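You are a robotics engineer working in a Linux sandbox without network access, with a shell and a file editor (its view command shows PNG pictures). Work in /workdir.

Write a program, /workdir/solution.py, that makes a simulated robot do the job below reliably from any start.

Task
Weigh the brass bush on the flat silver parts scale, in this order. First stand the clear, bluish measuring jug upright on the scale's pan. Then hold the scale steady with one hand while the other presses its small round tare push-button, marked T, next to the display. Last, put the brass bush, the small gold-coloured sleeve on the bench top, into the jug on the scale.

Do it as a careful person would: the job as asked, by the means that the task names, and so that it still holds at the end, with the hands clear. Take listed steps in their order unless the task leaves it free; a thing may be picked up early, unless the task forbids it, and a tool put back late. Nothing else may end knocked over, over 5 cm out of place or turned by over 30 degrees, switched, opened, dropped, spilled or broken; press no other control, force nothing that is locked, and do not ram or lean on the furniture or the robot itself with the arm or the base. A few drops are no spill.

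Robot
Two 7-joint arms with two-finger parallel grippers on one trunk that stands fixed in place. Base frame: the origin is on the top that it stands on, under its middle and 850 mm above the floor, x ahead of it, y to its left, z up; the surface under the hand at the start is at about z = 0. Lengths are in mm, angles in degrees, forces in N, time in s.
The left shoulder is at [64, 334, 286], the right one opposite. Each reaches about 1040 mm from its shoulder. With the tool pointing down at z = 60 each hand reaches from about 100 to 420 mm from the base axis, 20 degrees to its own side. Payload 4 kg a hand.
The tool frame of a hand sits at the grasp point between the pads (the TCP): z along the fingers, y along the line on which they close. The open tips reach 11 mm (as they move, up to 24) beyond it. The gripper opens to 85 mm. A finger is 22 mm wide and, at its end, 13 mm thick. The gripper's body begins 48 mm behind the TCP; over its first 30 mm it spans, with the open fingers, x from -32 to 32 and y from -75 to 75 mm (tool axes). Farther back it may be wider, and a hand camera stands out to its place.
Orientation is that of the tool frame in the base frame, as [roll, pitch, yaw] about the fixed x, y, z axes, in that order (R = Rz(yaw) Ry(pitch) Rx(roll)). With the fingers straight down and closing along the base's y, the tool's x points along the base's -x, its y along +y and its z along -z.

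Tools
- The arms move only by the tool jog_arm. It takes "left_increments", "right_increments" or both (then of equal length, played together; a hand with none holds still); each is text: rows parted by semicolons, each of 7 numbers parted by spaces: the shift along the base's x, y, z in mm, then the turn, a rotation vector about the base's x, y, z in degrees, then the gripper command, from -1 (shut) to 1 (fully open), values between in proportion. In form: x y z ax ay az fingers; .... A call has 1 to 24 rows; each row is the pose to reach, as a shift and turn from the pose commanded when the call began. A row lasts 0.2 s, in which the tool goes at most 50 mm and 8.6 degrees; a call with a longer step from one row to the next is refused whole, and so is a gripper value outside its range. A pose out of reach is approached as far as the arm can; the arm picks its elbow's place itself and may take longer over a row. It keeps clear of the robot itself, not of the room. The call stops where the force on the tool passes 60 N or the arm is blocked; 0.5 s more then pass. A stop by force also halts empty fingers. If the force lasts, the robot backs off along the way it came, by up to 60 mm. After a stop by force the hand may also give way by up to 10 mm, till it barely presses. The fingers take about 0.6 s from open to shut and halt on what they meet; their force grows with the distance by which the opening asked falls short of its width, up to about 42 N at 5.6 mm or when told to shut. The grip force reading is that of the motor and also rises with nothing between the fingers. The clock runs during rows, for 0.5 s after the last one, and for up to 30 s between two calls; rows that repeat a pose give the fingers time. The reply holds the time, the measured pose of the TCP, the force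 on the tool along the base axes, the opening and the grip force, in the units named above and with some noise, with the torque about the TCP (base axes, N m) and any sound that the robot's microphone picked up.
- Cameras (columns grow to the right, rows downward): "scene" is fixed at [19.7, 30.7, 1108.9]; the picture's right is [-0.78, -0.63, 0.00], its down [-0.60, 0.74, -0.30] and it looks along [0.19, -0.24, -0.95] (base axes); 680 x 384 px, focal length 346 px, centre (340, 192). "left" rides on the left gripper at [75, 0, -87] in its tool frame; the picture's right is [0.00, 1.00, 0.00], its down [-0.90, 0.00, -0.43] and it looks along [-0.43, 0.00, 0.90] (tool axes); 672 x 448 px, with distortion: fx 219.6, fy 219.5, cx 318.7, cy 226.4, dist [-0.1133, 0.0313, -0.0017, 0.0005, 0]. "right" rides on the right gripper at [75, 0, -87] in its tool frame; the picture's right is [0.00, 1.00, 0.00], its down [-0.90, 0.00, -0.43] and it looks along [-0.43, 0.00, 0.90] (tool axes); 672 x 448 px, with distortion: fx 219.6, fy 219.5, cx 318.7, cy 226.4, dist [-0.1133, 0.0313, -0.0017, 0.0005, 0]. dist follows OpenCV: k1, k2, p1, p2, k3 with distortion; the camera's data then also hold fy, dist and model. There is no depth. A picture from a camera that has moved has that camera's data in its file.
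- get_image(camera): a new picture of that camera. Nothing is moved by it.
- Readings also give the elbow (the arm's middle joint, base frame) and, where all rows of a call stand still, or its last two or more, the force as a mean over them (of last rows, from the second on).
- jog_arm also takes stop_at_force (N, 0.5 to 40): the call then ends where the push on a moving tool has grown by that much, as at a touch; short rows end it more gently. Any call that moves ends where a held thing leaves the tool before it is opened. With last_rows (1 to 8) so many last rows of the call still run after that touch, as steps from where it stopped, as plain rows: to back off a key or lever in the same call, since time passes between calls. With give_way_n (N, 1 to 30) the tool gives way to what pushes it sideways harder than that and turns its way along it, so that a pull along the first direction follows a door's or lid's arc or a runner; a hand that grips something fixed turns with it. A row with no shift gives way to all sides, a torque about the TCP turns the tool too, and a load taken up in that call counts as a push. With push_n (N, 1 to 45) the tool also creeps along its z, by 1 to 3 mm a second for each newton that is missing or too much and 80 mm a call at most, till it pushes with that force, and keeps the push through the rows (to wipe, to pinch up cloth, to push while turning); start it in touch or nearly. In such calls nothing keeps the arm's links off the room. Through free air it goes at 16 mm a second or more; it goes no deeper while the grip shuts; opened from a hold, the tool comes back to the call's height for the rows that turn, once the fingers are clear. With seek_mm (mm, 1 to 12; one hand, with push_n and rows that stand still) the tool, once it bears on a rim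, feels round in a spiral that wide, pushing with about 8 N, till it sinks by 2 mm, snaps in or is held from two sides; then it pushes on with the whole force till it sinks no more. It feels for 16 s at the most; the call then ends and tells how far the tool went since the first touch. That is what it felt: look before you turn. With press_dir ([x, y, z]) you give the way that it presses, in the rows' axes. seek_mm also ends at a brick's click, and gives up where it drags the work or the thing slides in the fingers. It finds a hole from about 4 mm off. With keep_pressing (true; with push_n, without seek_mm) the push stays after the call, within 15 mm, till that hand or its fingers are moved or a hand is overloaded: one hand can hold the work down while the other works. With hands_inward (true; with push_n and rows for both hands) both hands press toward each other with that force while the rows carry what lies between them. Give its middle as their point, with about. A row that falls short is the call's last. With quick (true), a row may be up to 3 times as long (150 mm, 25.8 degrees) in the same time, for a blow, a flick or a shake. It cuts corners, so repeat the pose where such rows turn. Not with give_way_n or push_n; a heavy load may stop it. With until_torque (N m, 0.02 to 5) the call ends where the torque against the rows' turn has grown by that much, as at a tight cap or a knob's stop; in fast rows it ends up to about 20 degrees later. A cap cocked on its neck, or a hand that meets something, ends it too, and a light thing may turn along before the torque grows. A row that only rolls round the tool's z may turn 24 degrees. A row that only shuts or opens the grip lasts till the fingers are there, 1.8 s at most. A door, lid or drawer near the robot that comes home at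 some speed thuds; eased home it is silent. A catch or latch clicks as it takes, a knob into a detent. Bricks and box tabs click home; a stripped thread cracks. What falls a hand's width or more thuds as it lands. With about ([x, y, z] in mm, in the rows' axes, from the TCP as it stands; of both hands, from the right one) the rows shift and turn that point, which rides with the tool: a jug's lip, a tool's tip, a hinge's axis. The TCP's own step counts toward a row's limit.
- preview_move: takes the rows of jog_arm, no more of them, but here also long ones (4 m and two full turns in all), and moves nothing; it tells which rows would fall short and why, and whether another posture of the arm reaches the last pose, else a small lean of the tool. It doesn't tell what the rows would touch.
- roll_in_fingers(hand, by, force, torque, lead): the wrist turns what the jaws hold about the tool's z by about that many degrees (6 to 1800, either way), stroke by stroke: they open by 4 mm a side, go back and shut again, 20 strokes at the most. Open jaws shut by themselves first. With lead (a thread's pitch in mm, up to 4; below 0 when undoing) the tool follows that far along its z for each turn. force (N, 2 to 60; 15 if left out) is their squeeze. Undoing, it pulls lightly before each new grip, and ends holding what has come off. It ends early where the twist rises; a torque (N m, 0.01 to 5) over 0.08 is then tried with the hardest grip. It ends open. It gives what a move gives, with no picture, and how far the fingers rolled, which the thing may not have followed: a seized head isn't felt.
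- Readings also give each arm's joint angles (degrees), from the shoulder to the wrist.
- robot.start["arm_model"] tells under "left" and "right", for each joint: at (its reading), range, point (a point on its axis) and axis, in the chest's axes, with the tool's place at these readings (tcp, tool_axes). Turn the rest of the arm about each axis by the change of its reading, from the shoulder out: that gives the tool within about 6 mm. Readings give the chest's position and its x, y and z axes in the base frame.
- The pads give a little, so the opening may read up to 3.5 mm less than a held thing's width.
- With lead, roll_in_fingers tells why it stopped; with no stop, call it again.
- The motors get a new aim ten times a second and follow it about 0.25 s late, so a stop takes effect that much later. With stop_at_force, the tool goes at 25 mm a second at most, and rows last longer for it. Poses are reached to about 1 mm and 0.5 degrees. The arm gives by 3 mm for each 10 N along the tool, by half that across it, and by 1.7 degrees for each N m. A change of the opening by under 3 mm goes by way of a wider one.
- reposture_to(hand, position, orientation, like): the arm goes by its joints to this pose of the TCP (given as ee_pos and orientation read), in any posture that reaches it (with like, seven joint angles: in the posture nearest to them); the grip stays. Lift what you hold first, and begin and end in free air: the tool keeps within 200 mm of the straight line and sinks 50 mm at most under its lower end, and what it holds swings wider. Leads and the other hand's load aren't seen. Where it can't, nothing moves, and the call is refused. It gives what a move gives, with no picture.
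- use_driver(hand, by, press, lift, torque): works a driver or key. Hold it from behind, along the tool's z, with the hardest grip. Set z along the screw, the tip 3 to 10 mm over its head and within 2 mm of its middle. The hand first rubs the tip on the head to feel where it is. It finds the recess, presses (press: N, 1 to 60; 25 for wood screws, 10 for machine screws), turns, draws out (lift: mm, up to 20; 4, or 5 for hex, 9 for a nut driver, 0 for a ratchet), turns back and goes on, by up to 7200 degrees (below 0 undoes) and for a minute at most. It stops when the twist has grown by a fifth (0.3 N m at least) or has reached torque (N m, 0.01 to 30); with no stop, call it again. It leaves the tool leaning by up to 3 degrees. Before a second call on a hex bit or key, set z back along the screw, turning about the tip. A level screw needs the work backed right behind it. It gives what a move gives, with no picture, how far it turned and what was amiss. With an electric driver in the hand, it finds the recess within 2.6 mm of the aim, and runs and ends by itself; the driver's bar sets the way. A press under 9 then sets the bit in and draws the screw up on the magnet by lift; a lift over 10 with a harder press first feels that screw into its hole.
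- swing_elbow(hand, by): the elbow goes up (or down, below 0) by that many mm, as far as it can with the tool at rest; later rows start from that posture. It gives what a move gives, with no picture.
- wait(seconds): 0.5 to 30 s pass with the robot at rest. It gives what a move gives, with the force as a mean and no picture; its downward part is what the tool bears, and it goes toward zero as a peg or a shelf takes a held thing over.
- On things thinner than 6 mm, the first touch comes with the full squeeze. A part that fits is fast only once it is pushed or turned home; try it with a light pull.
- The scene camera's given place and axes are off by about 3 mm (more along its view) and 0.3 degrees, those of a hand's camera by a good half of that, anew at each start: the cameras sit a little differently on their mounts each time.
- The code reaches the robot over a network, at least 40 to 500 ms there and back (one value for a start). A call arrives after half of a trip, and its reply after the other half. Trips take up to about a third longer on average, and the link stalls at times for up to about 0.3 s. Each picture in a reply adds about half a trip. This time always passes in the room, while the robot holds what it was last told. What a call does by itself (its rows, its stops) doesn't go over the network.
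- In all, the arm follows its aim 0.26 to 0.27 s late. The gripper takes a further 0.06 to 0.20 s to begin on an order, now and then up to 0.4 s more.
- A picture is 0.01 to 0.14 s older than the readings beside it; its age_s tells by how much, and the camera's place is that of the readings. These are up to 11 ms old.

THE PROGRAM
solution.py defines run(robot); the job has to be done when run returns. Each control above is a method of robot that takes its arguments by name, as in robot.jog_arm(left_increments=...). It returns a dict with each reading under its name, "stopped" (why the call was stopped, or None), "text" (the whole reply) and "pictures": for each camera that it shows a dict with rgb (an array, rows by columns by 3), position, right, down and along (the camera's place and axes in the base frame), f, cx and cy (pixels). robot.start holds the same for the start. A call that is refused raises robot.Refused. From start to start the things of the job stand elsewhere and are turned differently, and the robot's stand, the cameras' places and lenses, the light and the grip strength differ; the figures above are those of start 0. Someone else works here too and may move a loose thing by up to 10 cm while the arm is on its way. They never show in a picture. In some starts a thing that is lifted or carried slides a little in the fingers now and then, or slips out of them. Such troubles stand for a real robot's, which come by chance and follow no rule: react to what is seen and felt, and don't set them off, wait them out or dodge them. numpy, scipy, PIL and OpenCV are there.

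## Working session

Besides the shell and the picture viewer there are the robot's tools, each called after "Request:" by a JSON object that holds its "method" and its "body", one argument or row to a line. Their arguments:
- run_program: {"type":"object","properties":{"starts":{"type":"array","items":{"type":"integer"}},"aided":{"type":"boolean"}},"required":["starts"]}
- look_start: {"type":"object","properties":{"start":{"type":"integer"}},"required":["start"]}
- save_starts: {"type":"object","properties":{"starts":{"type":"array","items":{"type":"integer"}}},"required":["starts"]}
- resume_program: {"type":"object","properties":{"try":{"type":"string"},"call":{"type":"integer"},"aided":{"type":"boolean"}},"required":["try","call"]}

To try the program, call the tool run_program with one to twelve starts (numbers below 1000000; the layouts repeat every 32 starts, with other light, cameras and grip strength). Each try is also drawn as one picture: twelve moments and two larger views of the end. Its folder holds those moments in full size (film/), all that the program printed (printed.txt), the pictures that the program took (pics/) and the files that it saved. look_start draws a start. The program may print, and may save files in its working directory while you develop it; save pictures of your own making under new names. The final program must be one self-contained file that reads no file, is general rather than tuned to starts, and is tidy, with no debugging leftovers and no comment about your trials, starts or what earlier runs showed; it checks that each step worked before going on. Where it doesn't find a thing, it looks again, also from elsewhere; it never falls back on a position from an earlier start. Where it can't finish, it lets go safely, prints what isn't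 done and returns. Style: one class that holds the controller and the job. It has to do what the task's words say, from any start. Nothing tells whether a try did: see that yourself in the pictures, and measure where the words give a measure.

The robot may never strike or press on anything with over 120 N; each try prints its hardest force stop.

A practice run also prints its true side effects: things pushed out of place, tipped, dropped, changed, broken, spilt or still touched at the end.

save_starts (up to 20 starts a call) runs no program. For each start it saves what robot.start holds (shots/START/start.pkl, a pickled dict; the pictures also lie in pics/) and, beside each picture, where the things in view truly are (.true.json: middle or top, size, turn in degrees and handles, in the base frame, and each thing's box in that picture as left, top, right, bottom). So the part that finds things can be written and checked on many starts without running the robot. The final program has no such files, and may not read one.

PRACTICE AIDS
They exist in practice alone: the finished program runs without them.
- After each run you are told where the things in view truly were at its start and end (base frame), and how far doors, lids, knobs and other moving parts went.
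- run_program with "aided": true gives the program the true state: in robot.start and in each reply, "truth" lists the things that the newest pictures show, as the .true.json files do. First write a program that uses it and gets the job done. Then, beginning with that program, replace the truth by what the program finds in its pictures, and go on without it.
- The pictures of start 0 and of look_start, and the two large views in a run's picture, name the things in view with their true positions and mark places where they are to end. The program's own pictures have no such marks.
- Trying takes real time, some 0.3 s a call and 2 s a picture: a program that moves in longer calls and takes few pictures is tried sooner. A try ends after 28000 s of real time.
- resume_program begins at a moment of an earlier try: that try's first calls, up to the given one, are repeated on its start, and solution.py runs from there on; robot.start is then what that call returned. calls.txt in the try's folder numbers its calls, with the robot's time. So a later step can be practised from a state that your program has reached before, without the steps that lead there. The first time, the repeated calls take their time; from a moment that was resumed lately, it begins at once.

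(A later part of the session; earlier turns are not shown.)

```bash
cd /workdir && sed -n 1,420p src/e_job.py
```

```text
# ---------------------------------------------------------------- the controller and the job
class BushWeigher:
    """Looks, plans and moves both arms; a step that goes wrong raises RuntimeError."""

    ATTEMPTS = 6
    HOLD_FORCE = 10.0
    PINCH_OPENING, BUSH_OPENING = 48.0, 62.0
    JUG_HOVER, JUG_CARRY, BUSH_HOVER, TOUCH_HOVER = 66.0, 52.0, 60.0, 32.0
    BUSH_GRIP_HEIGHT, BUSH_DEPTH = 36.0, 27.0

    def __init__(self, robot):
        self.robot = robot
        self.state = robot.start
        self.opening = {hand: FULL_OPENING for hand in HANDS}
        self.places = {}
        self.load = {hand: None for hand in HANDS}
        self.failed_postures = {hand: [] for hand in HANDS}
        self.random = np.random.default_rng(0)
        self.unseen = np.ones(GRID_SHAPE, bool)
        self.clutter_distance = None

    # ------------------------------------------------------------ readings
    @staticmethod
    def other(hand):
        return HANDS[hand == "left"]

    def joints(self, hand):
        return np.array(self.state[f"{hand}_joint angles"], float)

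    def pose(self, hand):
        axes = Rotation.from_euler("xyz", self.state[f"{hand}_orientation"], degrees=True)
        return pose_from(self.state[f"{hand}_ee_pos"], axes.as_matrix())

    def width(self, hand):
        return self.state[f"{hand}_gripper_width"]

    def tool(self, hand):
        """Balls that cover the gripper and what it holds, in the tool frame."""
        balls = hand_balls(self.width(hand))
        return balls if self.load[hand] is None else np.vstack([balls, self.load[hand]["balls"]])

    def arm(self, hand):
        return arm_balls(hand, self.joints(hand), self.tool(hand))

    # ------------------------------------------------------------ moving
    def jog(self, hand, rows, **options):
        """Play rows of shift and turn; returns why the call stopped, if it did."""
        command = 2 * self.opening[hand] / FULL_OPENING - 1
        text = ";".join(" ".join(f"{value:.3f}" for value in (*row, command)) for row in rows)
        self.state = self.robot.jog_arm(**{f"{hand}_increments": text}, **options)
        return self.state["stopped"]

    def shift(self, hand, target, speed=120.0, **options):
        """Move the tool in a straight line; returns why it stopped, if it did."""
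        here = self.pose(hand)
        spin = Rotation.from_matrix(pose_axes(target) @ pose_axes(here).T).as_rotvec(degrees=True)
        move = np.concatenate([target[:3] - here[:3], spin])
        count = max(np.linalg.norm(move[:3]) / (0.2 * speed), np.linalg.norm(spin) / 5)
        count = min(int(count) + 1, 24)
        stopped = self.jog(hand, np.linspace(0, move, count + 1)[1:], **options)
        if not stopped and np.linalg.norm(self.pose(hand)[:3] - target[:3]) > 6:
            self.failed_postures[hand].append(self.joints(hand))
            raise RuntimeError(f"the {hand} hand fell short of its aim")
        return stopped

    def rise(self, hand, height, speed=120.0):
        return self.shift(hand, raised(self.pose(hand), height), speed)

    def set_opening(self, hand, opening):
        if opening != self.opening[hand]:
            self.opening[hand] = opening
            self.jog(hand, np.zeros((1, 6)))

    def wait(self, seconds):
        self.state = self.robot.wait(seconds=seconds)

    def follow(self, hand, corners):
        """Go through these postures, in steps short enough to stay on the planned path."""
        for corner in corners:
            start = self.joints(hand)
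            count = int(np.abs(corner - start)[:6].max() / 55) + 1
            for joints in np.linspace(start, corner, count + 1)[1:]:
                position, axes = tool_frame(hand, joints)
                orientation = Rotation.from_matrix(axes).as_euler("xyz", degrees=True)
                try:
                    self.state = self.robot.reposture_to(
                        hand=hand, position=position.tolist(), orientation=orientation.tolist(),
                        like=joints.tolist())
                except self.robot.Refused:
                    self.failed_postures[hand].append(joints)
                    raise
                self.check_load(hand)
                if self.state["stopped"]:
                    raise RuntimeError(f"the {hand} arm was stopped: {self.state['stopped']}")

    def travel(self, hand, goal):
        if np.abs(goal - self.joints(hand)).max() > 1.5:
            self.follow(hand, self.route(hand, goal))

    def park(self, hand):
        """Raise the hand on its own side, out of the other arm's way."""
        if np.abs(self.joints(hand) - PARKED)[:6].max() > 8:
            self.travel(hand, np.append(PARKED[:6], np.clip(self.joints(hand)[6], -150, 150)))

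    # ------------------------------------------------------------ planning
    def clearance(self, hand, balls, partner, touching=None):
        """Least gap from an arm's balls to the robot, the bench and the known things.

        The fingers may meet the thing named by touching.
        """
        fixed = [TRUNK_BALLS, mirrored(self.other(hand), COLUMN_BALLS)]
        gap = gaps(balls, np.vstack(fixed + ([] if partner is None else [partner]))).min(-1)
        lower, upper = balls[..., UPPER_ARM_BALLS + 3:, :], balls[..., :UPPER_ARM_BALLS, :]
        gap = np.minimum(gap, gaps(lower, mirrored(hand, COLUMN_BALLS)).min(-1))
        gap = np.minimum(gap, gaps(lower, upper).min(-1))
        body = balls[..., :BODY_BALLS, :]
        gap = np.minimum(gap, (body[..., 2] - body[..., 3]).min(-1) - SCALE_TOP)
        for name in POSTS.keys() & self.places.keys():
            posts = np.c_[on_thing(self.places[name], POSTS[name][:, :3]), POSTS[name][:, 3]]
            near = 2 * post_gaps(body, posts) if name == touching else post_gaps(balls, posts)
            gap = np.minimum(gap, near.min(-1))
        return gap

    def clutter_cost(self, balls):
        """How near the balls come to space that no picture has shown to be empty."""
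        cells = np.moveaxis((balls[..., :3] - GRID_ORIGIN) / GRID_STEP, -1, 0)
        gap = ndimage.map_coordinates(self.clutter_distance, cells, order=1, mode="nearest")
        return 12 * shortfall(np.maximum(gap - balls[..., 3], -25), 25).max(-1)

    def posture_cost(self, hand, joints, tool, partner, touching=None):
        """How cramped postures are; infinite for those that cannot be used."""
        cost = np.full(joints.shape[:-1], np.inf)
        usable = joint_room(joints) > 2.5
        parts = [np.zeros(0)]
        for start in range(0, usable.sum(), 1000):
            chunk = joints[usable][start:start + 1000]
            balls = arm_balls(hand, chunk, tool)
            gap = self.clearance(hand, balls, partner, touching)
            part = (40 * shortfall(joint_room(chunk), 18) + 10 * shortfall(abs(chunk[:, 5]), 20)
                    + 50 * shortfall(gap, 40) + self.clutter_cost(balls))
            for failed in self.failed_postures[hand]:
                part += 80 * shortfall(np.abs(chunk - failed).max(-1), 40)
            parts.append(np.where(gap > 3, part, np.inf))
        cost[usable] = np.concatenate(parts)
        return cost

    def rate_poses(self, hand, poses, hover, tool, partner, touching=None, start=None):
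        """Cost of coming down onto each pose from above, and the postures above and on it."""
        joints = solve_arm(hand, raised(poses, hover)[:, None], ARM_STYLES)
        natural = (joint_room(joints) > 2.5) & (np.abs(joints[..., [2, 4]]).max(-1) < 115)
        index, style = np.nonzero(natural)
        above = joints[index, style]
        pairs = np.stack([above, nudge_arm(hand, poses[index], above)], 1)
        cost = self.posture_cost(hand, pairs, tool, partner, touching).max(-1)
        cost += 0.1 * np.abs(ARM_STYLES[style, 0]) + 0.05 * np.abs(above[:, [2, 4]]).sum(-1)
        if start is not None:
            cost += 0.04 * np.abs(above - start).max(-1)
        best_cost, best = np.full(len(poses), np.inf), np.zeros((len(poses), 2, 7))
        for k in np.argsort(-cost):
            best_cost[index[k]], best[index[k]] = cost[k], pairs[k]
        return best_cost, best

    def parked_partner(self, hand):
        return arm_balls(self.other(hand), PARKED, hand_balls(FULL_OPENING))

    def lowest(self, hand, joints):
        """Height of the lowest point of the forearm, the hand and its load."""
        balls = arm_balls(hand, joints, self.tool(hand))[..., UPPER_ARM_BALLS - 2:, :]
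        return (balls[..., 2] - balls[..., 3]).min(-1)

    def gap(self, hand, joints):
        return self.clearance(hand, arm_balls(hand, joints, self.tool(hand)),
                              self.arm(self.other(hand)))

    def is_free(self, hand, corners, margin):
        """Whether a path keeps a margin, and its height, wherever its two ends do."""
        path = joint_path(corners)
        room, height = joint_room(path), self.lowest(hand, path)
        if (room.min() < min(2, room[[0, -1]].min())
                or height.min() < min(CLUTTER_TOP, height[[0, -1]].min() - 6)):
            return False
        gap = self.gap(hand, path)
        return gap.min() > min(margin, gap[[0, -1]].min() - 3)

    def way_up(self, hand, joints):
        """Postures from this one steeply up to above all clutter."""
        reach, angle, righting = combinations((0, 25, 55), range(0, 360, 45), (0, 12))
        corners = [joints]
        while self.lowest(hand, corners[-1]) < CLUTTER_TOP:
            pose = pose_from(*tool_frame(hand, corners[-1]))
            poses = np.tile(raised(pose, min(55, CLUTTER_TOP + 15 - self.lowest(hand, corners[-1]))),
                            (len(reach), 1))
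            poses[:, :3] += reach[:, None] * heading(angle)
            poses[:, 5] -= np.clip(pose[5], -righting, righting)
            options = nudge_arm(hand, poses, np.tile(corners[-1], (len(poses), 1)))
            cost = 0.1 * (reach + righting) + self.posture_cost(
                hand, options, self.tool(hand), self.arm(self.other(hand)))
            free = (options[k] for k in ranked(cost)
                    if self.is_free(hand, [corners[-1], options[k]], 12))
            corners.append(next(free, None))
            if corners[-1] is None or len(corners) > 12:
                self.failed_postures[hand].append(joints)
                raise RuntimeError(f"the {hand} arm has no way up")
        return self.straightened(hand, corners)

    def straightened(self, hand, corners):
        """Leave out the corners that hardly change a path."""
        def clutter(some):
            return self.clutter_cost(arm_balls(hand, joint_path(some), self.tool(hand))).max()

        kept, index = [corners[0]], 0
        while index < len(corners) - 1:
            for end in range(len(corners) - 1, index, -1):
                short = [corners[index], corners[end]]
                if end == index + 1 or (self.is_free(hand, short, 20)
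                                        and clutter(short) < clutter(corners[index:end + 1]) + 2):
                    break
            kept.append(corners[end])
            index = end
        return kept

    def way_across(self, hand, first, last):
        """Postures to pass between two high ones, so as to miss the robot itself."""
        spread = np.array([35, 25, 30, 25, 20, 25, 10.0]) * self.random.uniform(0.2, 1.5, (800, 1))
        vias = (first + last) / 2 + spread * self.random.normal(size=spread.shape)
        vias = vias[(joint_room(vias) > 8) & (self.lowest(hand, vias) > CLUTTER_TOP)]
        vias = vias[self.gap(hand, vias) > 35]
        length = np.linalg.norm(vias - first, axis=-1) + np.linalg.norm(vias - last, axis=-1)
        for detour in itertools.chain([[]], vias[np.argsort(length), None], zip(vias, vias[1:])):
            if self.is_free(hand, [first, *detour, last], 25):
                return list(detour)
        self.failed_postures[hand].append(last)
        raise RuntimeError(f"the {hand} arm has no free way")

    def route(self, hand, goal):
        """Postures that lead to goal: up, across above all clutter, and down."""
        start = self.joints(hand)
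        track = tool_frame(hand, joint_path([start, goal]))[0]
        if (apart(track, track[-1]).max() < 110 and np.abs(goal - start).max() < 60
                and self.is_free(hand, [start, goal], 20)):
            return [goal]
        up, down = self.way_up(hand, start), self.way_up(hand, goal)[::-1]
        return up[1:] + self.way_across(hand, up[-1], down[0]) + down

    def low_route(self, hand, goal):
        """Cost and postures of the best way to carry a load to goal, low over the bench."""
        start = self.joints(hand)
        ends = pose_from(*tool_frame(hand, np.array([start, goal])))
        yaws = np.unwrap(pose_from(*tool_frame(hand, joint_path([start, goal])))[:, 3], period=360)
        ends[:, 3] = yaws[[0, -1]]
        length = max(apart(*ends), 1.0)
        count = int(max(length / 150, np.abs(goal - start)[:6].max() / 35)) + 1
        climbs = [(0.0, 1.0)]
        if ends[1, 2] > ends[0, 2] + 40:
            climbs = [(max(1 - 220 / length, 0), max(1 - 150 / length, 0.01)),
                      (0.0, np.clip(1 - 150 / length, 0.01, 0.15))]
        best = np.inf, None
        for early, climb in enumerate(climbs):
            share = np.linspace(0, 1, max(count, 2) + 1)
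            share = np.union1d(share[np.abs(share[:, None] - climb).min(-1) > 0.1], [0, *climb, 1])
            guide = start + np.outer(share, goal - start)
            bow = np.outer(np.sin(np.pi * share), heading(bearing(ends[1] - ends[0]) + 90))
            for bulge in (0, -50, 50, -110, 110, -180, 180, -260, 260):
                poses = ends[0] + np.outer(share, ends[1] - ends[0])
                poses[:, :3] += bulge * bow
                poses[:, 2] = np.interp(share, climb, ends[:, 2])
                corners = nudge_arm(hand, poses, guide)
                if np.isnan(corners).any() or np.abs(np.diff(corners[:, :6], axis=0)).max() > 54:
                    continue
                cost = self.posture_cost(hand, joint_path(corners), self.tool(hand),
                                         self.arm(self.other(hand)))
                cost = (cost.max() + cost.mean()) / 2 + 0.05 * abs(bulge) + 6 * early
                if cost < best[0]:
                    best = cost, corners[1:]
        return best

    def carry(self, hand, poses, hover, extra_cost, touching=None):
        """Carry the load to above the best of these poses; returns that pose's index."""
        tool = self.tool(hand)
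        cost, joints = self.rate_poses(hand, poses, hover, tool, self.arm(self.other(hand)),
                                       touching, self.joints(hand))
        cost += extra_cost
        routes = {k: self.low_route(hand, joints[k, 0]) for k in ranked(cost)[:4]}
        if not routes:
            raise RuntimeError(f"the {hand} hand cannot reach the scale with its load")
        best = min(routes, key=lambda k: cost[k] + routes[k][0])
        if np.isfinite(routes[best][0]):
            self.follow(hand, routes[best][1])
        else:
            self.travel(hand, joints[best, 0])
        return best

    # ------------------------------------------------------------ picking up and letting go
    def pick_up(self, name, plan, opening, hover, widths):
        """Grip a thing; plan gives a hand, its posture above the thing and the grasp's pose."""
        for _ in range(4):
            hand, above, grasp_pose = plan()
            self.park(self.other(hand))
            self.set_opening(hand, opening)
            self.travel(hand, above)
            planned = grasp_pose(self.places[name])
            self.find(name, hand)
            pose = grasp_pose(self.places[name])
            if apart(pose, planned) < 20 and abs(wrap(pose[3] - planned[3])) < 15:
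                break
        else:
            raise RuntimeError(f"the {name} does not stay in one place")
        self.shift(hand, raised(pose, hover - 20), stop_at_force=5)
        if self.shift(hand, pose, speed=25, stop_at_force=5):
            raise RuntimeError(f"the fingers met something on the way down to the {name}")
        self.set_opening(hand, 0.0)
        if not widths[0] < self.width(hand) < widths[1]:
            self.set_opening(hand, opening)
            raise RuntimeError(f"the fingers missed the {name}")
        place, here = self.places.pop(name), self.pose(hand)
        balls = JUG_BALLS if name == "jug" else np.array([[0, 0, BUSH_HEIGHT / 2, 25.0]])
        held = placed(placed(balls, place[:3] - here[:3], turn(2, place[3])),
                      np.zeros(3), pose_axes(here).T)
        self.load[hand] = {"name": name, "balls": held, "width": self.width(hand), "from": here}
        return hand, grasp_pose

    def check_load(self, hand):
        load = self.load[hand]
        if load is not None and self.width(hand) < 0.4 * load["width"]:
            self.load[hand] = None
            raise RuntimeError(f"the {load['name']} slipped out of the {hand} hand")

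    def let_go(self, hand, opening):
        self.set_opening(hand, opening)
        self.load[hand] = None

    def recover(self):
        """Set down whatever is held and lift both hands off the work."""
        for hand in HANDS:
            load = self.load[hand]
            if load is not None:
                floor = self.pose(hand)
                floor[2] = load["from"][2] - SCALE_TOP - 5
                self.shift(hand, floor, speed=25, stop_at_force=3)
                self.let_go(hand, self.width(hand) + 20)
            height = JUG_HEIGHT + SCALE_TOP + 45 - self.pose(hand)[2]
            if height > 0:
                self.jog(hand, np.linspace(0, [0, 0, min(height, 70), 0, 0, 0], 5)[1:])

    # ------------------------------------------------------------ step 1: the jug
    def jug_targets(self):
        """Places for the jug on the pan, and a cost for a handle that points at the display."""
        scale, turns = self.places["scale"], np.arange(-180.0, 180.0, 30.0)
        places = np.c_[np.tile(on_thing(scale, PAN), (len(turns), 1)), scale[3] + 90 + turns]
        return places, 20 * (turns / 180) ** 2

    def plan_pinch(self):
        grasps = combinations((-120, -90, -60, 60, 90, 120), (1, -1), (0, -14, 14, -28, 28))
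        targets, target_cost = self.jug_targets()
        tool, options = hand_balls(self.PINCH_OPENING), []
        for hand in HANDS:
            partner = self.parked_partner(hand)
            cost, joints = self.rate_poses(hand, pinch_pose(self.places["jug"], grasps),
                                           self.JUG_HOVER, tool, partner, "jug", self.joints(hand))
            cost += 0.3 * np.abs(grasps[2])
            options += [(cost[k], hand, joints[k, 0], grasps[:, k])
                        for k in np.nonzero(np.isfinite(cost))[0]]
        best = np.inf, None
        for cost, hand, above, grasp in sorted(options, key=lambda option: option[0]):
            if cost > best[0]:
                break
            onward, _ = self.rate_poses(hand, pinch_pose(targets, grasp), self.JUG_CARRY - SCALE_TOP,
                                        tool, self.parked_partner(hand), "jug", above)
            if cost + (onward + target_cost).min() < best[0]:
                best = cost + (onward + target_cost).min(), (hand, above, grasp)
        if best[1] is None:
            raise RuntimeError("no hand can take the jug to the scale")
        hand, above, grasp = best[1]
        return hand, above, lambda place: pinch_pose(place, grasp)

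    def jug_is_on_pan(self):
        return apart(self.places["jug"], on_thing(self.places["scale"], PAN)) < 18

    def stand_jug_on_scale(self):
        self.find("scale")
        self.find("jug")
        if self.jug_is_on_pan():
            return
        hand, grasp_pose = self.pick_up("jug", self.plan_pinch, self.PINCH_OPENING,
                                        self.JUG_HOVER, (1.8, 12.0))
        self.rise(hand, self.JUG_CARRY - self.load[hand]["from"][2] + JUG_HEIGHT - 6, speed=70)
        self.check_load(hand)
        for _ in range(4):
            targets, cost = self.jug_targets()
            choice = self.carry(hand, grasp_pose(targets), self.JUG_CARRY - SCALE_TOP, cost)
            self.find("scale", hand)
            target = np.append(on_thing(self.places["scale"], PAN), targets[choice, 3])
            if apart(target, targets[choice]) < 20:
                break
        else:
            raise RuntimeError("the scale does not stay in one place")
        pose = grasp_pose(target)
        self.shift(hand, raised(pose, self.JUG_CARRY - SCALE_TOP - 4))
        touched = self.shift(hand, raised(pose, -8), speed=12, stop_at_force=3)
        self.check_load(hand)
        if not touched:
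            raise RuntimeError("the jug did not meet the pan")
        self.let_go(hand, 36.0)
        self.places["jug"] = target
        self.shift(hand, raised(pose, self.JUG_HOVER), speed=70)
        self.find("jug", hand)
        if not self.jug_is_on_pan():
            raise RuntimeError("the jug does not stand in the middle of the pan")

    # ------------------------------------------------------------ step 2: the tare
    def plan_tare(self):
        """For the holding and the pressing hand: which one, its posture, its spot, yaw and lean."""
        yaws, leans = combinations(range(0, 360, 20), (-34, -24, -15, 24, 34, 44, 55, 66))
        tool, options = hand_balls(0.0), {}
        for hand, (role, spots) in itertools.product(HANDS, {"hold": HOLD_SPOTS,
                                                            "press": BUTTON[None]}.items()):
            spot, way = combinations(range(len(spots)), range(len(yaws))).astype(int)
            poses = touch_pose(on_thing(self.places["scale"], spots[spot]), yaws[way], leans[way])
```

```bash
cd /workdir && sed -n 421,900p src/e_job.py
```

```text
            cost, joints = self.rate_poses(hand, poses, self.TOUCH_HOVER, tool, None,
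                                           start=self.joints(hand))
            cost += 0.2 * np.abs(leans[way]) + 6 * (spot > 0)
            options[hand, role] = [
                (cost[k], arm_balls(hand, joints[k, 1], tool),
                 (hand, joints[k, 0], spots[spot[k]], yaws[way[k]], leans[way[k]]))
                for k in ranked(cost)]
        best = np.inf, None
        for holder in HANDS:
            holds = options[holder, "hold"]
            if not holds:
                continue
            hold_cost, hold_balls = (np.array([hold[k] for hold in holds]) for k in (0, 1))
            for press_cost, press_balls, press in options[self.other(holder), "press"]:
                gap = gaps(hold_balls, press_balls).min(-1)
                cost = np.where(gap > 10, press_cost + hold_cost + 60 * shortfall(gap, 55), np.inf)
                if cost.min() < best[0]:
                    best = cost.min(), (holds[cost.argmin()][2], press)
        if best[1] is None:
            raise RuntimeError("the two hands cannot reach the scale together")
        return best[1]

    def hold_scale(self, hand, pose):
        self.shift(hand, raised(pose, 12), stop_at_force=4)
        if not self.shift(hand, raised(pose, -8), speed=8, stop_at_force=3):
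            raise RuntimeError("the holding hand did not meet the scale")
        self.jog(hand, np.zeros((6, 6)), push_n=self.HOLD_FORCE, press_dir=[0, 0, -1],
                 keep_pressing=True)
        self.check_hold(hand, pose)

    def check_hold(self, hand, pose):
        if (self.state[f"{hand}_contact_force"][2] < self.HOLD_FORCE / 2
                or abs(self.pose(hand)[2] - pose[2]) > 8):
            raise RuntimeError("the scale is not held")

    def press_button(self, hand, pose):
        """Press till the button clicks, trying close beside the aim if it does not."""
        for aside in [np.zeros(3), *(6 * heading(pose[3] + np.array([0, 180, 90, 270])))]:
            aim = pose + np.append(aside, np.zeros(3))
            self.shift(hand, raised(aim, 7), speed=60, stop_at_force=4)
            self.shift(hand, raised(aim, -8), speed=5, stop_at_force=6)
            clicked = "click" in self.state.get("heard", "")
            self.rise(hand, 10, speed=10)
            if clicked:
                return
        raise RuntimeError("the tare button did not click")

    def tare(self):
        for _ in range(4):
            touches = self.plan_tare()
            planned = self.places["scale"]
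            self.bring_hands({hand: joints for hand, joints, *_ in touches})
            holder, presser = touches[0][0], touches[1][0]
            self.find("scale", presser, holder)
            if (apart(self.places["scale"], planned) < 15
                    and abs(wrap(self.places["scale"][3] - planned[3])) < 8):
                break
            self.find("jug", presser, holder)
        else:
            raise RuntimeError("the scale does not stay in one place")
        hold, press = (touch_pose(on_thing(self.places["scale"], spot), yaw, lean)
                       for _, _, spot, yaw, lean in touches)
        self.hold_scale(holder, hold)
        self.press_button(presser, press)
        self.wait(2.0)  # The scale takes its zero a moment after the button is let go.
        self.check_hold(holder, hold)
        self.rise(holder, 6, speed=6)
        self.shift(holder, raised(hold, self.TOUCH_HOVER))
        self.shift(presser, raised(press, self.TOUCH_HOVER))
        self.check_display(presser, holder)

    def bring_hands(self, goals):
        """Take both arms to their postures, in an order in which neither blocks the other."""
        tool = hand_balls(0.0)
        for hand in HANDS:
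            self.set_opening(hand, 0.0)

        def room(hand):
            return gaps(arm_balls(hand, goals[hand], tool), self.arm(self.other(hand))).min()

        first = max(HANDS, key=room)
        if room(first) < 30:
            self.park(self.other(first))
        for hand in (first, self.other(first)):
            self.travel(hand, goals[hand])

    # ------------------------------------------------------------ step 3: the bush
    def bush_pose(self, place, yaw, lean):
        return make_pose(place[:3] + self.BUSH_GRIP_HEIGHT * UP, yaw, 0.0, lean)

    def drop_poses(self):
        """Tool poses as deep in the jug as the fingers can still open, and their cost."""
        yaws, leans = combinations(range(0, 360, 30), (0, -10, 10, -20, 20))
        depth = self.BUSH_DEPTH - 0.4 * np.abs(leans)
        mouth = self.places["jug"][:3] + JUG_HEIGHT * UP
        return raised(make_pose(mouth, yaws, 0.0, leans), -depth), 0.8 * np.abs(leans)

    def plan_bush_grip(self):
        yaws, leans = combinations(range(0, 360, 15), (0, -12, 12, -24, 24, -36, 36))
        drops, drop_cost = self.drop_poses()
        tool, best = hand_balls(self.BUSH_OPENING), (np.inf, None)
        for hand in HANDS:
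            partner = self.parked_partner(hand)
            cost, joints = self.rate_poses(hand, self.bush_pose(self.places["bush"], yaws, leans),
                                           self.BUSH_HOVER, tool, partner, "bush", self.joints(hand))
            onward, _ = self.rate_poses(hand, drops, self.BUSH_HOVER, hand_balls(2 * BUSH_SLEEVE),
                                        partner, "jug")
            cost += 0.4 * np.abs(leans) + (onward + drop_cost).min()
            if cost.min() < best[0]:
                k = cost.argmin()
                best = cost[k], (hand, joints[k, 0], yaws[k], leans[k])
        if best[1] is None:
            raise RuntimeError("no hand can take the bush to the jug")
        hand, above, yaw, lean = best[1]
        return hand, above, lambda place: self.bush_pose(place, yaw, lean)

    def put_bush_in_jug(self):
        self.find("bush")
        hand, _ = self.pick_up("bush", self.plan_bush_grip, self.BUSH_OPENING, self.BUSH_HOVER,
                               (22.0, 46.0))
        hover = self.BUSH_DEPTH + self.BUSH_GRIP_HEIGHT + 28
        self.rise(hand, 45.0, speed=70)
        self.check_load(hand)
        for _ in range(4):
            poses, cost = self.drop_poses()
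            choice = self.carry(hand, poses, hover, cost, "jug")
            self.find("jug", hand)
            pose = self.drop_poses()[0][choice]
            if apart(pose, poses[choice]) < 20:
                break
        else:
            raise RuntimeError("the jug does not stay in one place")
        self.shift(hand, raised(pose, hover - 8))
        self.shift(hand, raised(pose, 25), speed=60)
        if self.shift(hand, pose, speed=20, stop_at_force=2.5):
            self.rise(hand, 8)
        self.check_load(hand)
        self.let_go(hand, self.width(hand) + 8)
        self.set_opening(hand, 10.0)
        self.shift(hand, raised(pose, hover), speed=80)
        self.check_bush_in_jug(hand)

    # ------------------------------------------------------------ the whole job
    def attempt(self, step):
        """Try a step till it has worked; tells whether it did."""
        for count in range(self.ATTEMPTS):
            try:
                if count:
                    self.recover()
                step()
                return True
            except (RuntimeError, self.robot.Refused) as trouble:
                print(f"Setback: {trouble}.")
        return False

    def clear_hands(self):
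        for hand in sorted(HANDS, key=lambda hand: -self.pose(hand)[2]):
            self.park(hand)

    def run(self):
        steps = [("standing the jug on the scale", self.stand_jug_on_scale),
                 ("taring the scale", self.tare),
                 ("putting the bush into the jug", self.put_bush_in_jug)]
        self.survey()
        while steps and self.attempt(steps[0][1]):
            steps.pop(0)
        if steps:
            self.attempt(self.recover)
        if not self.attempt(self.clear_hands):
            steps.append(("clearing the hands", self.clear_hands))
        print("Not done: " + ", ".join(name for name, _ in steps) + "." if steps else "Done.")


def run(robot):
    BushWeigher(robot).run()
```

Request:
{"method": "run_program", "body": {
  "starts": [0,1,2],
  "aided": true
}}

```text
start 0: the program ran to its end; ended at 137 s after 83 calls; force stops 0; side effects: none; picture: runs/007_start0/film.png
truly, at the start (base frame, mm): measuring jug middle [323.0, -461.0, 73.0], turned -11.0 degrees; parts scale pan top [213.0, -67.0, 18.0], turned -101.0 degrees; parts scale middle [195.0, -63.0, 9.0], turned -101.0 degrees; parts scale tare button middle [100.0, -100.0, 19.0], slid to -0.0 (shut 0.0, open 2.0); brass bush middle [131.0, 180.0, 16.0], turned 55.0 degrees; jug top [309.0, -458.0, 4.0], turned -11.0 degrees; spray degreaser trigger middle [657.0, -36.0, 225.0], turned to -0.0 degrees (shut 0.0, open 20.0); spray degreaser middle [670.0, -70.0, 135.0], turned -70.0 degrees; rubber stamp middle [530.0, -50.0, 39.0], turned -90.0 degrees; lid middle [670.0, -620.0, 210.0], turned -90.0 degrees; ten millimetre gauge block middle [540.0, 61.0, 5.0], turned -83.0 degrees; steel parts dish middle [460.0, -270.0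, 21.0], turned -90.0 degrees; wing nut middle [634.0, -218.0, 24.0], turned -157.0 degrees; twenty millimetre gauge block middle [540.0, 109.0, 5.0], turned -87.0 degrees; nut middle [615.0, -242.0, 18.0], turned -121.0 degrees; washer middle [510.0, -468.0, 1.0], turned -90.0 degrees
truly, at the end (base frame, mm): measuring jug middle [225.0, -53.0, 91.0], turned 50.0 degrees; parts scale pan top [213.0, -67.0, 18.0], turned -101.0 degrees; parts scale middle [195.0, -63.0, 9.0], turned -101.0 degrees; parts scale tare button middle [100.0, -100.0, 19.0], slid to -0.0 (shut 0.0, open 2.0); brass bush middle [214.0, -65.0, 38.0], turned 26.0 degrees; jug top [216.0, -65.0, 22.0], turned 50.0 degrees; orange blank middle [330.0, 410.0, 69.0], turned 30.0 degrees; orange blank middle [330.0, 670.0, 69.0], turned 70.0 degrees; green plug gauge middle [520.0, 390.0, 64.0], turned -90.0 degrees; lid middle [670.0, -620.0, 210.0], turned -90.0 degrees; washer middle [510.0, -468.0, 1.0], turned -90.0 degrees; orange blank middle [522.0, 682.0, 73.0], turned -10.0 degrees; washer middle [510.0, -400.0, 1.0], turned -90.0 degrees; washer middle [521.0, -434.0, 1.0], turned -90.0 degrees; red plug gauge middle [540.0, 290.0, 64.0], turned -90.0 degrees; steel parts dish middle [460.0, -270.0, 21.0], turned -90.0 degrees
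truly, parts that move: parts scale tare button slides from 0 (shut) to 2 (open) mm: -0 at the start, -0 to 1.6 on the way, -0 at the end; spray degreaser trigger turns from 0 (shut) to 20 (open) degrees: -0 at the start, -0 to -0 on the way, -0 at the end; right bench drawer slides from 0 (shut) to 380 (open) mm: 0 at the start, 0 to 0 on the way, 0 at the end
ht
48 pic scene
49 t82 rep l [83 -83 328] q [95 27 -6 72 18 99 40] dq=2 F [0 1 0] w 0.0  
50 t85 rep l [310 44 356] q [54 18 -4 78 12 96 37] dq=0 F [0 0 -1] w 0.0  
51 t88 rep l [400 260 378] q [17 9 1 84 6 93 35] dq=2 F [0 -1 1] w 0.0  
52 t90 rep l [345 462 397] q [-10 0 15 90 0 90 32] dq=14 F [0 0 0] w 0.0  
53 t92 jog r [282 -142 76] q [12 36 0 122 -35 50 -22] F [-1 0 0] w 62.8  
54 t95 rep r [299 -160 323] q [11 12 2 100 -25 92 -44] dq=1 F [0 0 0] w 62.8  
55 t98 rep r [273 -3 320] q [49 18 2 84 -11 89 -60] dq=1 F [0 1 0] w 62.8  
56 t100 rep r [148 163 316] q [78 27 -2 70 1 84 -81] dq=2 F [0 0 0] w 62.8  
57 t102 rep r [131 179 96] q [81 40 -1 89 1 50 -83] dq=0 F [0 0 0] w 62.8  
58 pic right
59 pic scene
60 t104 jog r [131 180 76] q [82 42 -1 90 1 48 -83] F [0 1 0] w 62.8  
61 t107 jog r [132 181 36] q [81 46 -1 91 1 43 -82] F [0 1 1] w 62.8  
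62 t109 jog r [132 181 36] q [81 46 -1 91 1 42 -82] F [0 1 1] w 30.0  
63 t110 jog r [132 181 82] q [81 42 -1 90 1 49 -82] F [-1 0 -2] w 30.0  
      truth brass bush [131.0, 181.0, 61.0] 55.0 0
64 t112 rep r [145 143 83] q [80 38 0 97 0 44 -84] dq=0 F [-1 0 -1] w 30.0  
      truth brass bush [144.0, 143.0, 63.0] 50.0 0
65 t114 rep r [167 77 227] q [75 20 0 98 0 62 -87] dq=1 F [0 0 -1] w 30.0  
      truth brass bush [166.0, 77.0, 207.0] 42.0 0
66 t116 rep r [215 -66 227] q [63 5 4 117 -1 58 -89] dq=3 F [-1 0 -1] w 30.0  
      truth brass bush [214.0, -66.0, 207.0] 24.0 0
67 pic right
68 pic scene
69 t117 jog r [214 -66 219] q [63 6 4 118 -1 56 -88] F [0 1 -1] w 30.0  
      truth brass bush [213.0, -65.0, 199.0] 25.0 0
70 t119 jog r [215 -65 160] q [59 12 -1 124 0 43 -90] F [0 1 -1] w 30.0  
      truth brass bush [214.0, -64.0, 140.0] 24.0 0
71 t121 jog r [213 -67 136] q [59 15 -1 127 0 38 -90] F [1 0 -2] w 30.0  
      truth brass bush [213.0, -66.0, 116.0] 25.0 0
72 t123 jog r [214 -67 136] q [59 15 -1 126 1 39 -90] F [-1 -1 0] w 37.2  
      truth brass bush [214.0, -65.0, 38.0] 26.0 0
73 t124 jog r [214 -67 136] q [59 15 -1 126 1 39 -90] F [-1 1 1] w 10.2  
74 t126 jog r [215 -66 228] q [58 5 -1 117 0 58 -89] F [0 1 0] w 10.2  
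75 pic right
76 pic scene
77 t128 rep l [345 462 397] q [-10 0 15 90 0 90 32] dq=14 F [0 0 0] w 0.0  
78 t130 rep r [215 -66 329] q [57 0 -2 103 0 77 -89] dq=0 F [1 1 0] w 10.2  
79 t133 rep r [358 -237 362] q [35 -1 18 97 0 83 -90] dq=18 F [1 1 0] w 10.2  
80 t136 rep r [346 -462 397] q [12 -1 37 91 1 90 -90] dq=37 F [0 0 1] w 10.2  
Done.
81 pic scene
82 pic left
83 pic right

start 1: the program ran to its end; ended at 131 s after 89 calls; force stops 0; side effects: none; picture: runs/007_start1/film.png
truly, at the start (base frame, mm): measuring jug middle [254.0, -61.0, 73.0], turned 111.0 degrees; parts scale pan top [219.0, -611.0, 18.0], turned 103.0 degrees; parts scale middle [237.0, -607.0, 9.0], turned 103.0 degrees; parts scale tare button middle [309.0, -534.0, 19.0], slid to -0.0 (shut 0.0, open 2.0); brass bush middle [51.0, -711.0, 16.0], turned 96.0 degrees; jug top [259.0, -75.0, 4.0], turned 111.0 degrees
truly, at the end (base frame, mm): measuring jug middle [205.0, -607.0, 91.0], turned 163.0 degrees; parts scale pan top [219.0, -611.0, 18.0], turned 103.0 degrees; parts scale middle [237.0, -607.0, 9.0], turned 103.0 degrees; parts scale tare button middle [309.0, -534.0, 19.0], slid to -0.0 (shut 0.0, open 2.0); brass bush middle [221.0, -611.0, 38.0], turned 125.0 degrees; jug top [219.0, -611.0, 22.0], turned 163.0 degrees
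truly, parts that move: parts scale tare button slides from 0 (shut) to 2 (open) mm: -0 at the start, -0 to 1.6 on the way, -0 at the end; right bench drawer slides from 0 (shut) to 380 (open) mm: 0 at the start, 0 to 0 on the way, 0 at the end; left bench drawer slides from 0 (shut) to 380 (open) mm: 0 at the start, 0 to 0 on the way, 0 at the end
 F [0 0 0] w 0.0  
53 t84 jog r [335 -648 78] q [-42 46 1 87 9 69 18] F [0 -1 0] w 0.0  
54 t84 jog l [310 -526 78] q [65 75 -3 32 -33 40 55] F [0 0 0] w 0.0  
55 pic left
56 pic right
57 pic scene
58 t88 rep l [309 -476 326] q [64 56 0 29 -28 61 42] dq=2 F [0 0 0] w 0.0  
59 t90 rep l [603 59 384] q [19 28 0 59 -14 76 48] dq=0 F [0 1 1] w 0.0  
60 t93 rep l [345 461 397] q [-16 0 9 90 0 90 55] dq=9 F [0 1 0] w 0.0  
61 t94 jog r [335 -648 77] q [-42 46 1 87 9 69 18] F [0 0 1] w 62.2  
62 t97 rep r [334 -648 323] q [-45 23 0 75 5 93 25] dq=0 F [0 0 0] w 62.2  
63 t100 rep r [51 -711 316] q [-88 10 5 93 -1 76 -27] dq=4 F [0 0 0] w 62.2  
64 t103 rep r [51 -711 96] q [-90 28 2 116 -2 36 -26] dq=2 F [0 0 0] w 62.2  
65 pic right
66 pic scene
67 t105 jog r [51 -712 76] q [-90 30 2 117 -2 33 -26] F [0 0 0] w 62.2  
68 t107 jog r [51 -711 36] q [-90 36 2 119 -3 26 -26] F [0 1 1] w 62.2  
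69 t108 jog r [51 -711 36] q [-90 35 2 119 -3 26 -26] F [1 1 0] w 30.0  
70 t110 jog r [50 -710 82] q [-89 29 3 117 -3 34 -26] F [0 0 0] w 30.0  
      truth brass bush [50.0, -710.0, 62.0] 96.0 0
71 t113 rep r [91 -686 227] q [-82 12 3 109 0 59 -27] dq=0 F [0 -1 -2] w 30.0  
      truth brass bush [91.0, -687.0, 207.0] 103.0 0
72 t114 rep r [136 -660 227] q [-77 10 0 112 0 58 -28] dq=2 F [1 0 -1] w 30.0  
      truth brass bush [136.0, -660.0, 208.0] 110.0 0
73 t116 rep r [220 -611 227] q [-63 8 -3 114 0 58 -30] dq=3 F [0 0 -1] w 30.0  
      truth brass bush [220.0, -611.0, 207.0] 126.0 0
74 pic right
75 pic scene
76 t117 jog r [219 -612 219] q [-63 8 -3 115 0 57 -30] F [0 0 -2] w 30.0  
      truth brass bush [219.0, -612.0, 200.0] 125.0 0
77 t118 jog r [220 -610 161] q [-62 14 -2 121 1 45 -30] F [1 0 -1] w 30.0  
      truth brass bush [220.0, -610.0, 142.0] 126.0 0
78 t120 jog r [221 -611 136] q [-60 17 0 123 0 40 -29] F [-1 0 -2] w 30.0  
      truth brass bush [221.0, -611.0, 116.0] 126.0 0
79 t122 jog r [221 -611 136] q [-60 17 1 123 0 40 -29] F [0 1 1] w 37.8  {'heard': 'thud'}
      truth brass bush [221.0, -611.0, 38.0] 125.0 0
80 t123 jog r [221 -611 136] q [-60 17 1 123 0 40 -29] F [0 0 0] w 9.3  
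81 t125 jog r [221 -612 228] q [-59 8 2 114 0 58 -29] F [0 0 0] w 9.3  
82 pic right
83 pic scene
84 t126 rep l [345 461 397] q [-16 0 9 90 0 90 55] dq=9 F [-1 0 0] w 0.0  
85 t128 rep r [222 -611 329] q [-58 2 2 100 0 78 -30] dq=0 F [-1 1 -1] w 9.3  
86 t130 rep r [346 -461 397] q [-38 0 -14 90 0 90 -29] dq=13 F [1 0 0] w 9.3  
Done.
87 pic scene
88 pic left
89 pic right

start 2: the program ran to its end; ended at 123 s after 82 calls; force stops 0; side effects: none; picture: runs/007_start2/film.png
truly, at the start (base frame, mm): measuring jug middle [203.0, -180.0, 73.0], turned 150.0 degrees; parts scale pan top [263.0, -551.0, 18.0], turned 133.0 degrees; parts scale middle [276.0, -539.0, 9.0], turned 133.0 degrees; parts scale tare button middle [301.0, -440.0, 19.0], slid to -0.0 (shut 0.0, open 2.0); brass bush middle [45.0, -637.0, 16.0], turned -132.0 degrees
truly, at the end (base frame, mm): measuring jug middle [249.0, -547.0, 91.0], turned 163.0 degrees; parts scale pan top [263.0, -551.0, 18.0], turned 133.0 degrees; parts scale middle [276.0, -539.0, 9.0], turned 133.0 degrees; parts scale tare button middle [301.0, -440.0, 19.0], slid to -0.0 (shut 0.0, open 2.0); brass bush middle [264.0, -554.0, 38.0], turned -115.0 degrees; jug top [263.0, -552.0, 22.0], turned 163.0 degrees
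truly, parts that move: parts scale tare button slides from 0 (shut) to 2 (open) mm: -0 at the start, -0 to 2 on the way, -0 at the end; right bench drawer slides from 0 (shut) to 380 (open) mm: 0 at the start, 0 to 0 on the way, 0 at the end; left bench drawer slides from 0 (shut) to 380 (open) mm: 0 at the start, 0 to 0 on the way, 0 at the end; spray degreaser trigger turns from 0 (shut) to 20 (open) degrees: -0 at the start, -0 to -0 on the way, -0 at the end
326] q [67 46 12 49 -43 55 54] dq=1 F [0 0 0] w 0.0  
50 t80 rep l [569 69 376] q [21 23 6 70 -22 72 70] dq=0 F [0 -1 1] w 0.0  
51 t82 rep l [345 462 397] q [-15 0 10 90 0 90 85] dq=10 F [0 0 -1] w 0.0  
52 t84 jog r [376 -525 78] q [-26 36 0 106 9 51 20] F [0 1 0] w 62.1  
53 t87 rep r [394 -508 324] q [-24 20 -1 81 6 93 23] dq=0 F [1 0 0] w 62.3  
54 t89 rep r [228 -629 323] q [-58 10 0 93 3 84 -10] dq=0 F [0 0 0] w 61.9  
55 t92 rep r [45 -637 316] q [-78 0 15 105 0 75 -41] dq=15 F [0 -1 0] w 61.9  
56 t95 rep r [44 -636 96] q [-91 21 3 129 -3 30 -39] dq=3 F [0 0 0] w 61.9  
57 pic right
58 pic scene
59 t96 jog r [46 -639 76] q [-90 24 3 130 -3 26 -39] F [0 0 1] w 61.9  
60 t98 jog r [44 -635 36] q [-92 31 2 133 -4 17 -37] F [0 0 1] w 61.9  
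61 t100 jog r [44 -635 36] q [-91 31 3 133 -4 16 -38] F [0 -1 0] w 30.0  
62 t102 jog r [44 -634 81] q [-91 23 2 131 -1 26 -41] F [0 1 -3] w 30.0  
      truth brass bush [44.0, -634.0, 61.0] -132.0 1
63 t104 rep r [57 -628 81] q [-87 23 4 132 -3 25 -40] dq=2 F [0 0 0] w 30.0  
      truth brass bush [57.0, -629.0, 60.0] -131.0 0
64 t106 rep r [123 -604 227] q [-74 2 3 120 0 57 -52] dq=1 F [0 0 0] w 30.0  
      truth brass bush [123.0, -605.0, 208.0] -127.0 0
65 t107 rep r [154 -593 227] q [-70 2 0 121 0 57 -57] dq=1 F [1 0 -2] w 30.0  
      truth brass bush [154.0, -593.0, 207.0] -124.0 0
66 t109 rep r [264 -552 226] q [-49 5 -1 118 0 57 -72] dq=1 F [0 0 0] w 30.0  
      truth brass bush [264.0, -552.0, 206.0] -117.0 0
67 pic right
68 pic scene
69 t110 jog r [264 -552 220] q [-49 6 -1 118 0 56 -72] F [0 -1 0] w 30.0  
      truth brass bush [263.0, -553.0, 200.0] -117.0 1
70 t112 jog r [263 -551 160] q [-48 12 -1 125 1 43 -73] F [0 0 -2] w 30.0  
      truth brass bush [263.0, -551.0, 140.0] -117.0 0
71 t113 jog r [264 -554 135] q [-48 15 0 127 0 38 -72] F [0 1 -1] w 30.0  
      truth brass bush [264.0, -554.0, 115.0] -117.0 0
72 t114 jog r [265 -554 135] q [-48 15 0 127 0 38 -72] F [1 0 -2] w 37.8  {'heard': 'thud'}
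      truth brass bush [264.0, -554.0, 38.0] -115.0 0
73 t116 jog r [265 -554 136] q [-48 15 0 127 0 38 -72] F [0 1 0] w 9.3  
74 t117 jog r [264 -551 228] q [-48 4 0 118 0 58 -72] F [0 0 0] w 9.5  
75 pic right
76 pic scene
77 t119 rep l [346 461 397] q [-15 0 10 90 0 90 84] dq=10 F [0 1 0] w 0.0  
78 t121 rep r [263 -550 329] q [-47 -1 1 104 0 77 -72] dq=0 F [1 0 -1] w 9.3  
79 t122 rep r [346 -461 397] q [-34 0 -10 90 0 90 -72] dq=9 F [0 0 1] w 9.3  
Done.
80 pic scene
81 pic left
82 pic right
```

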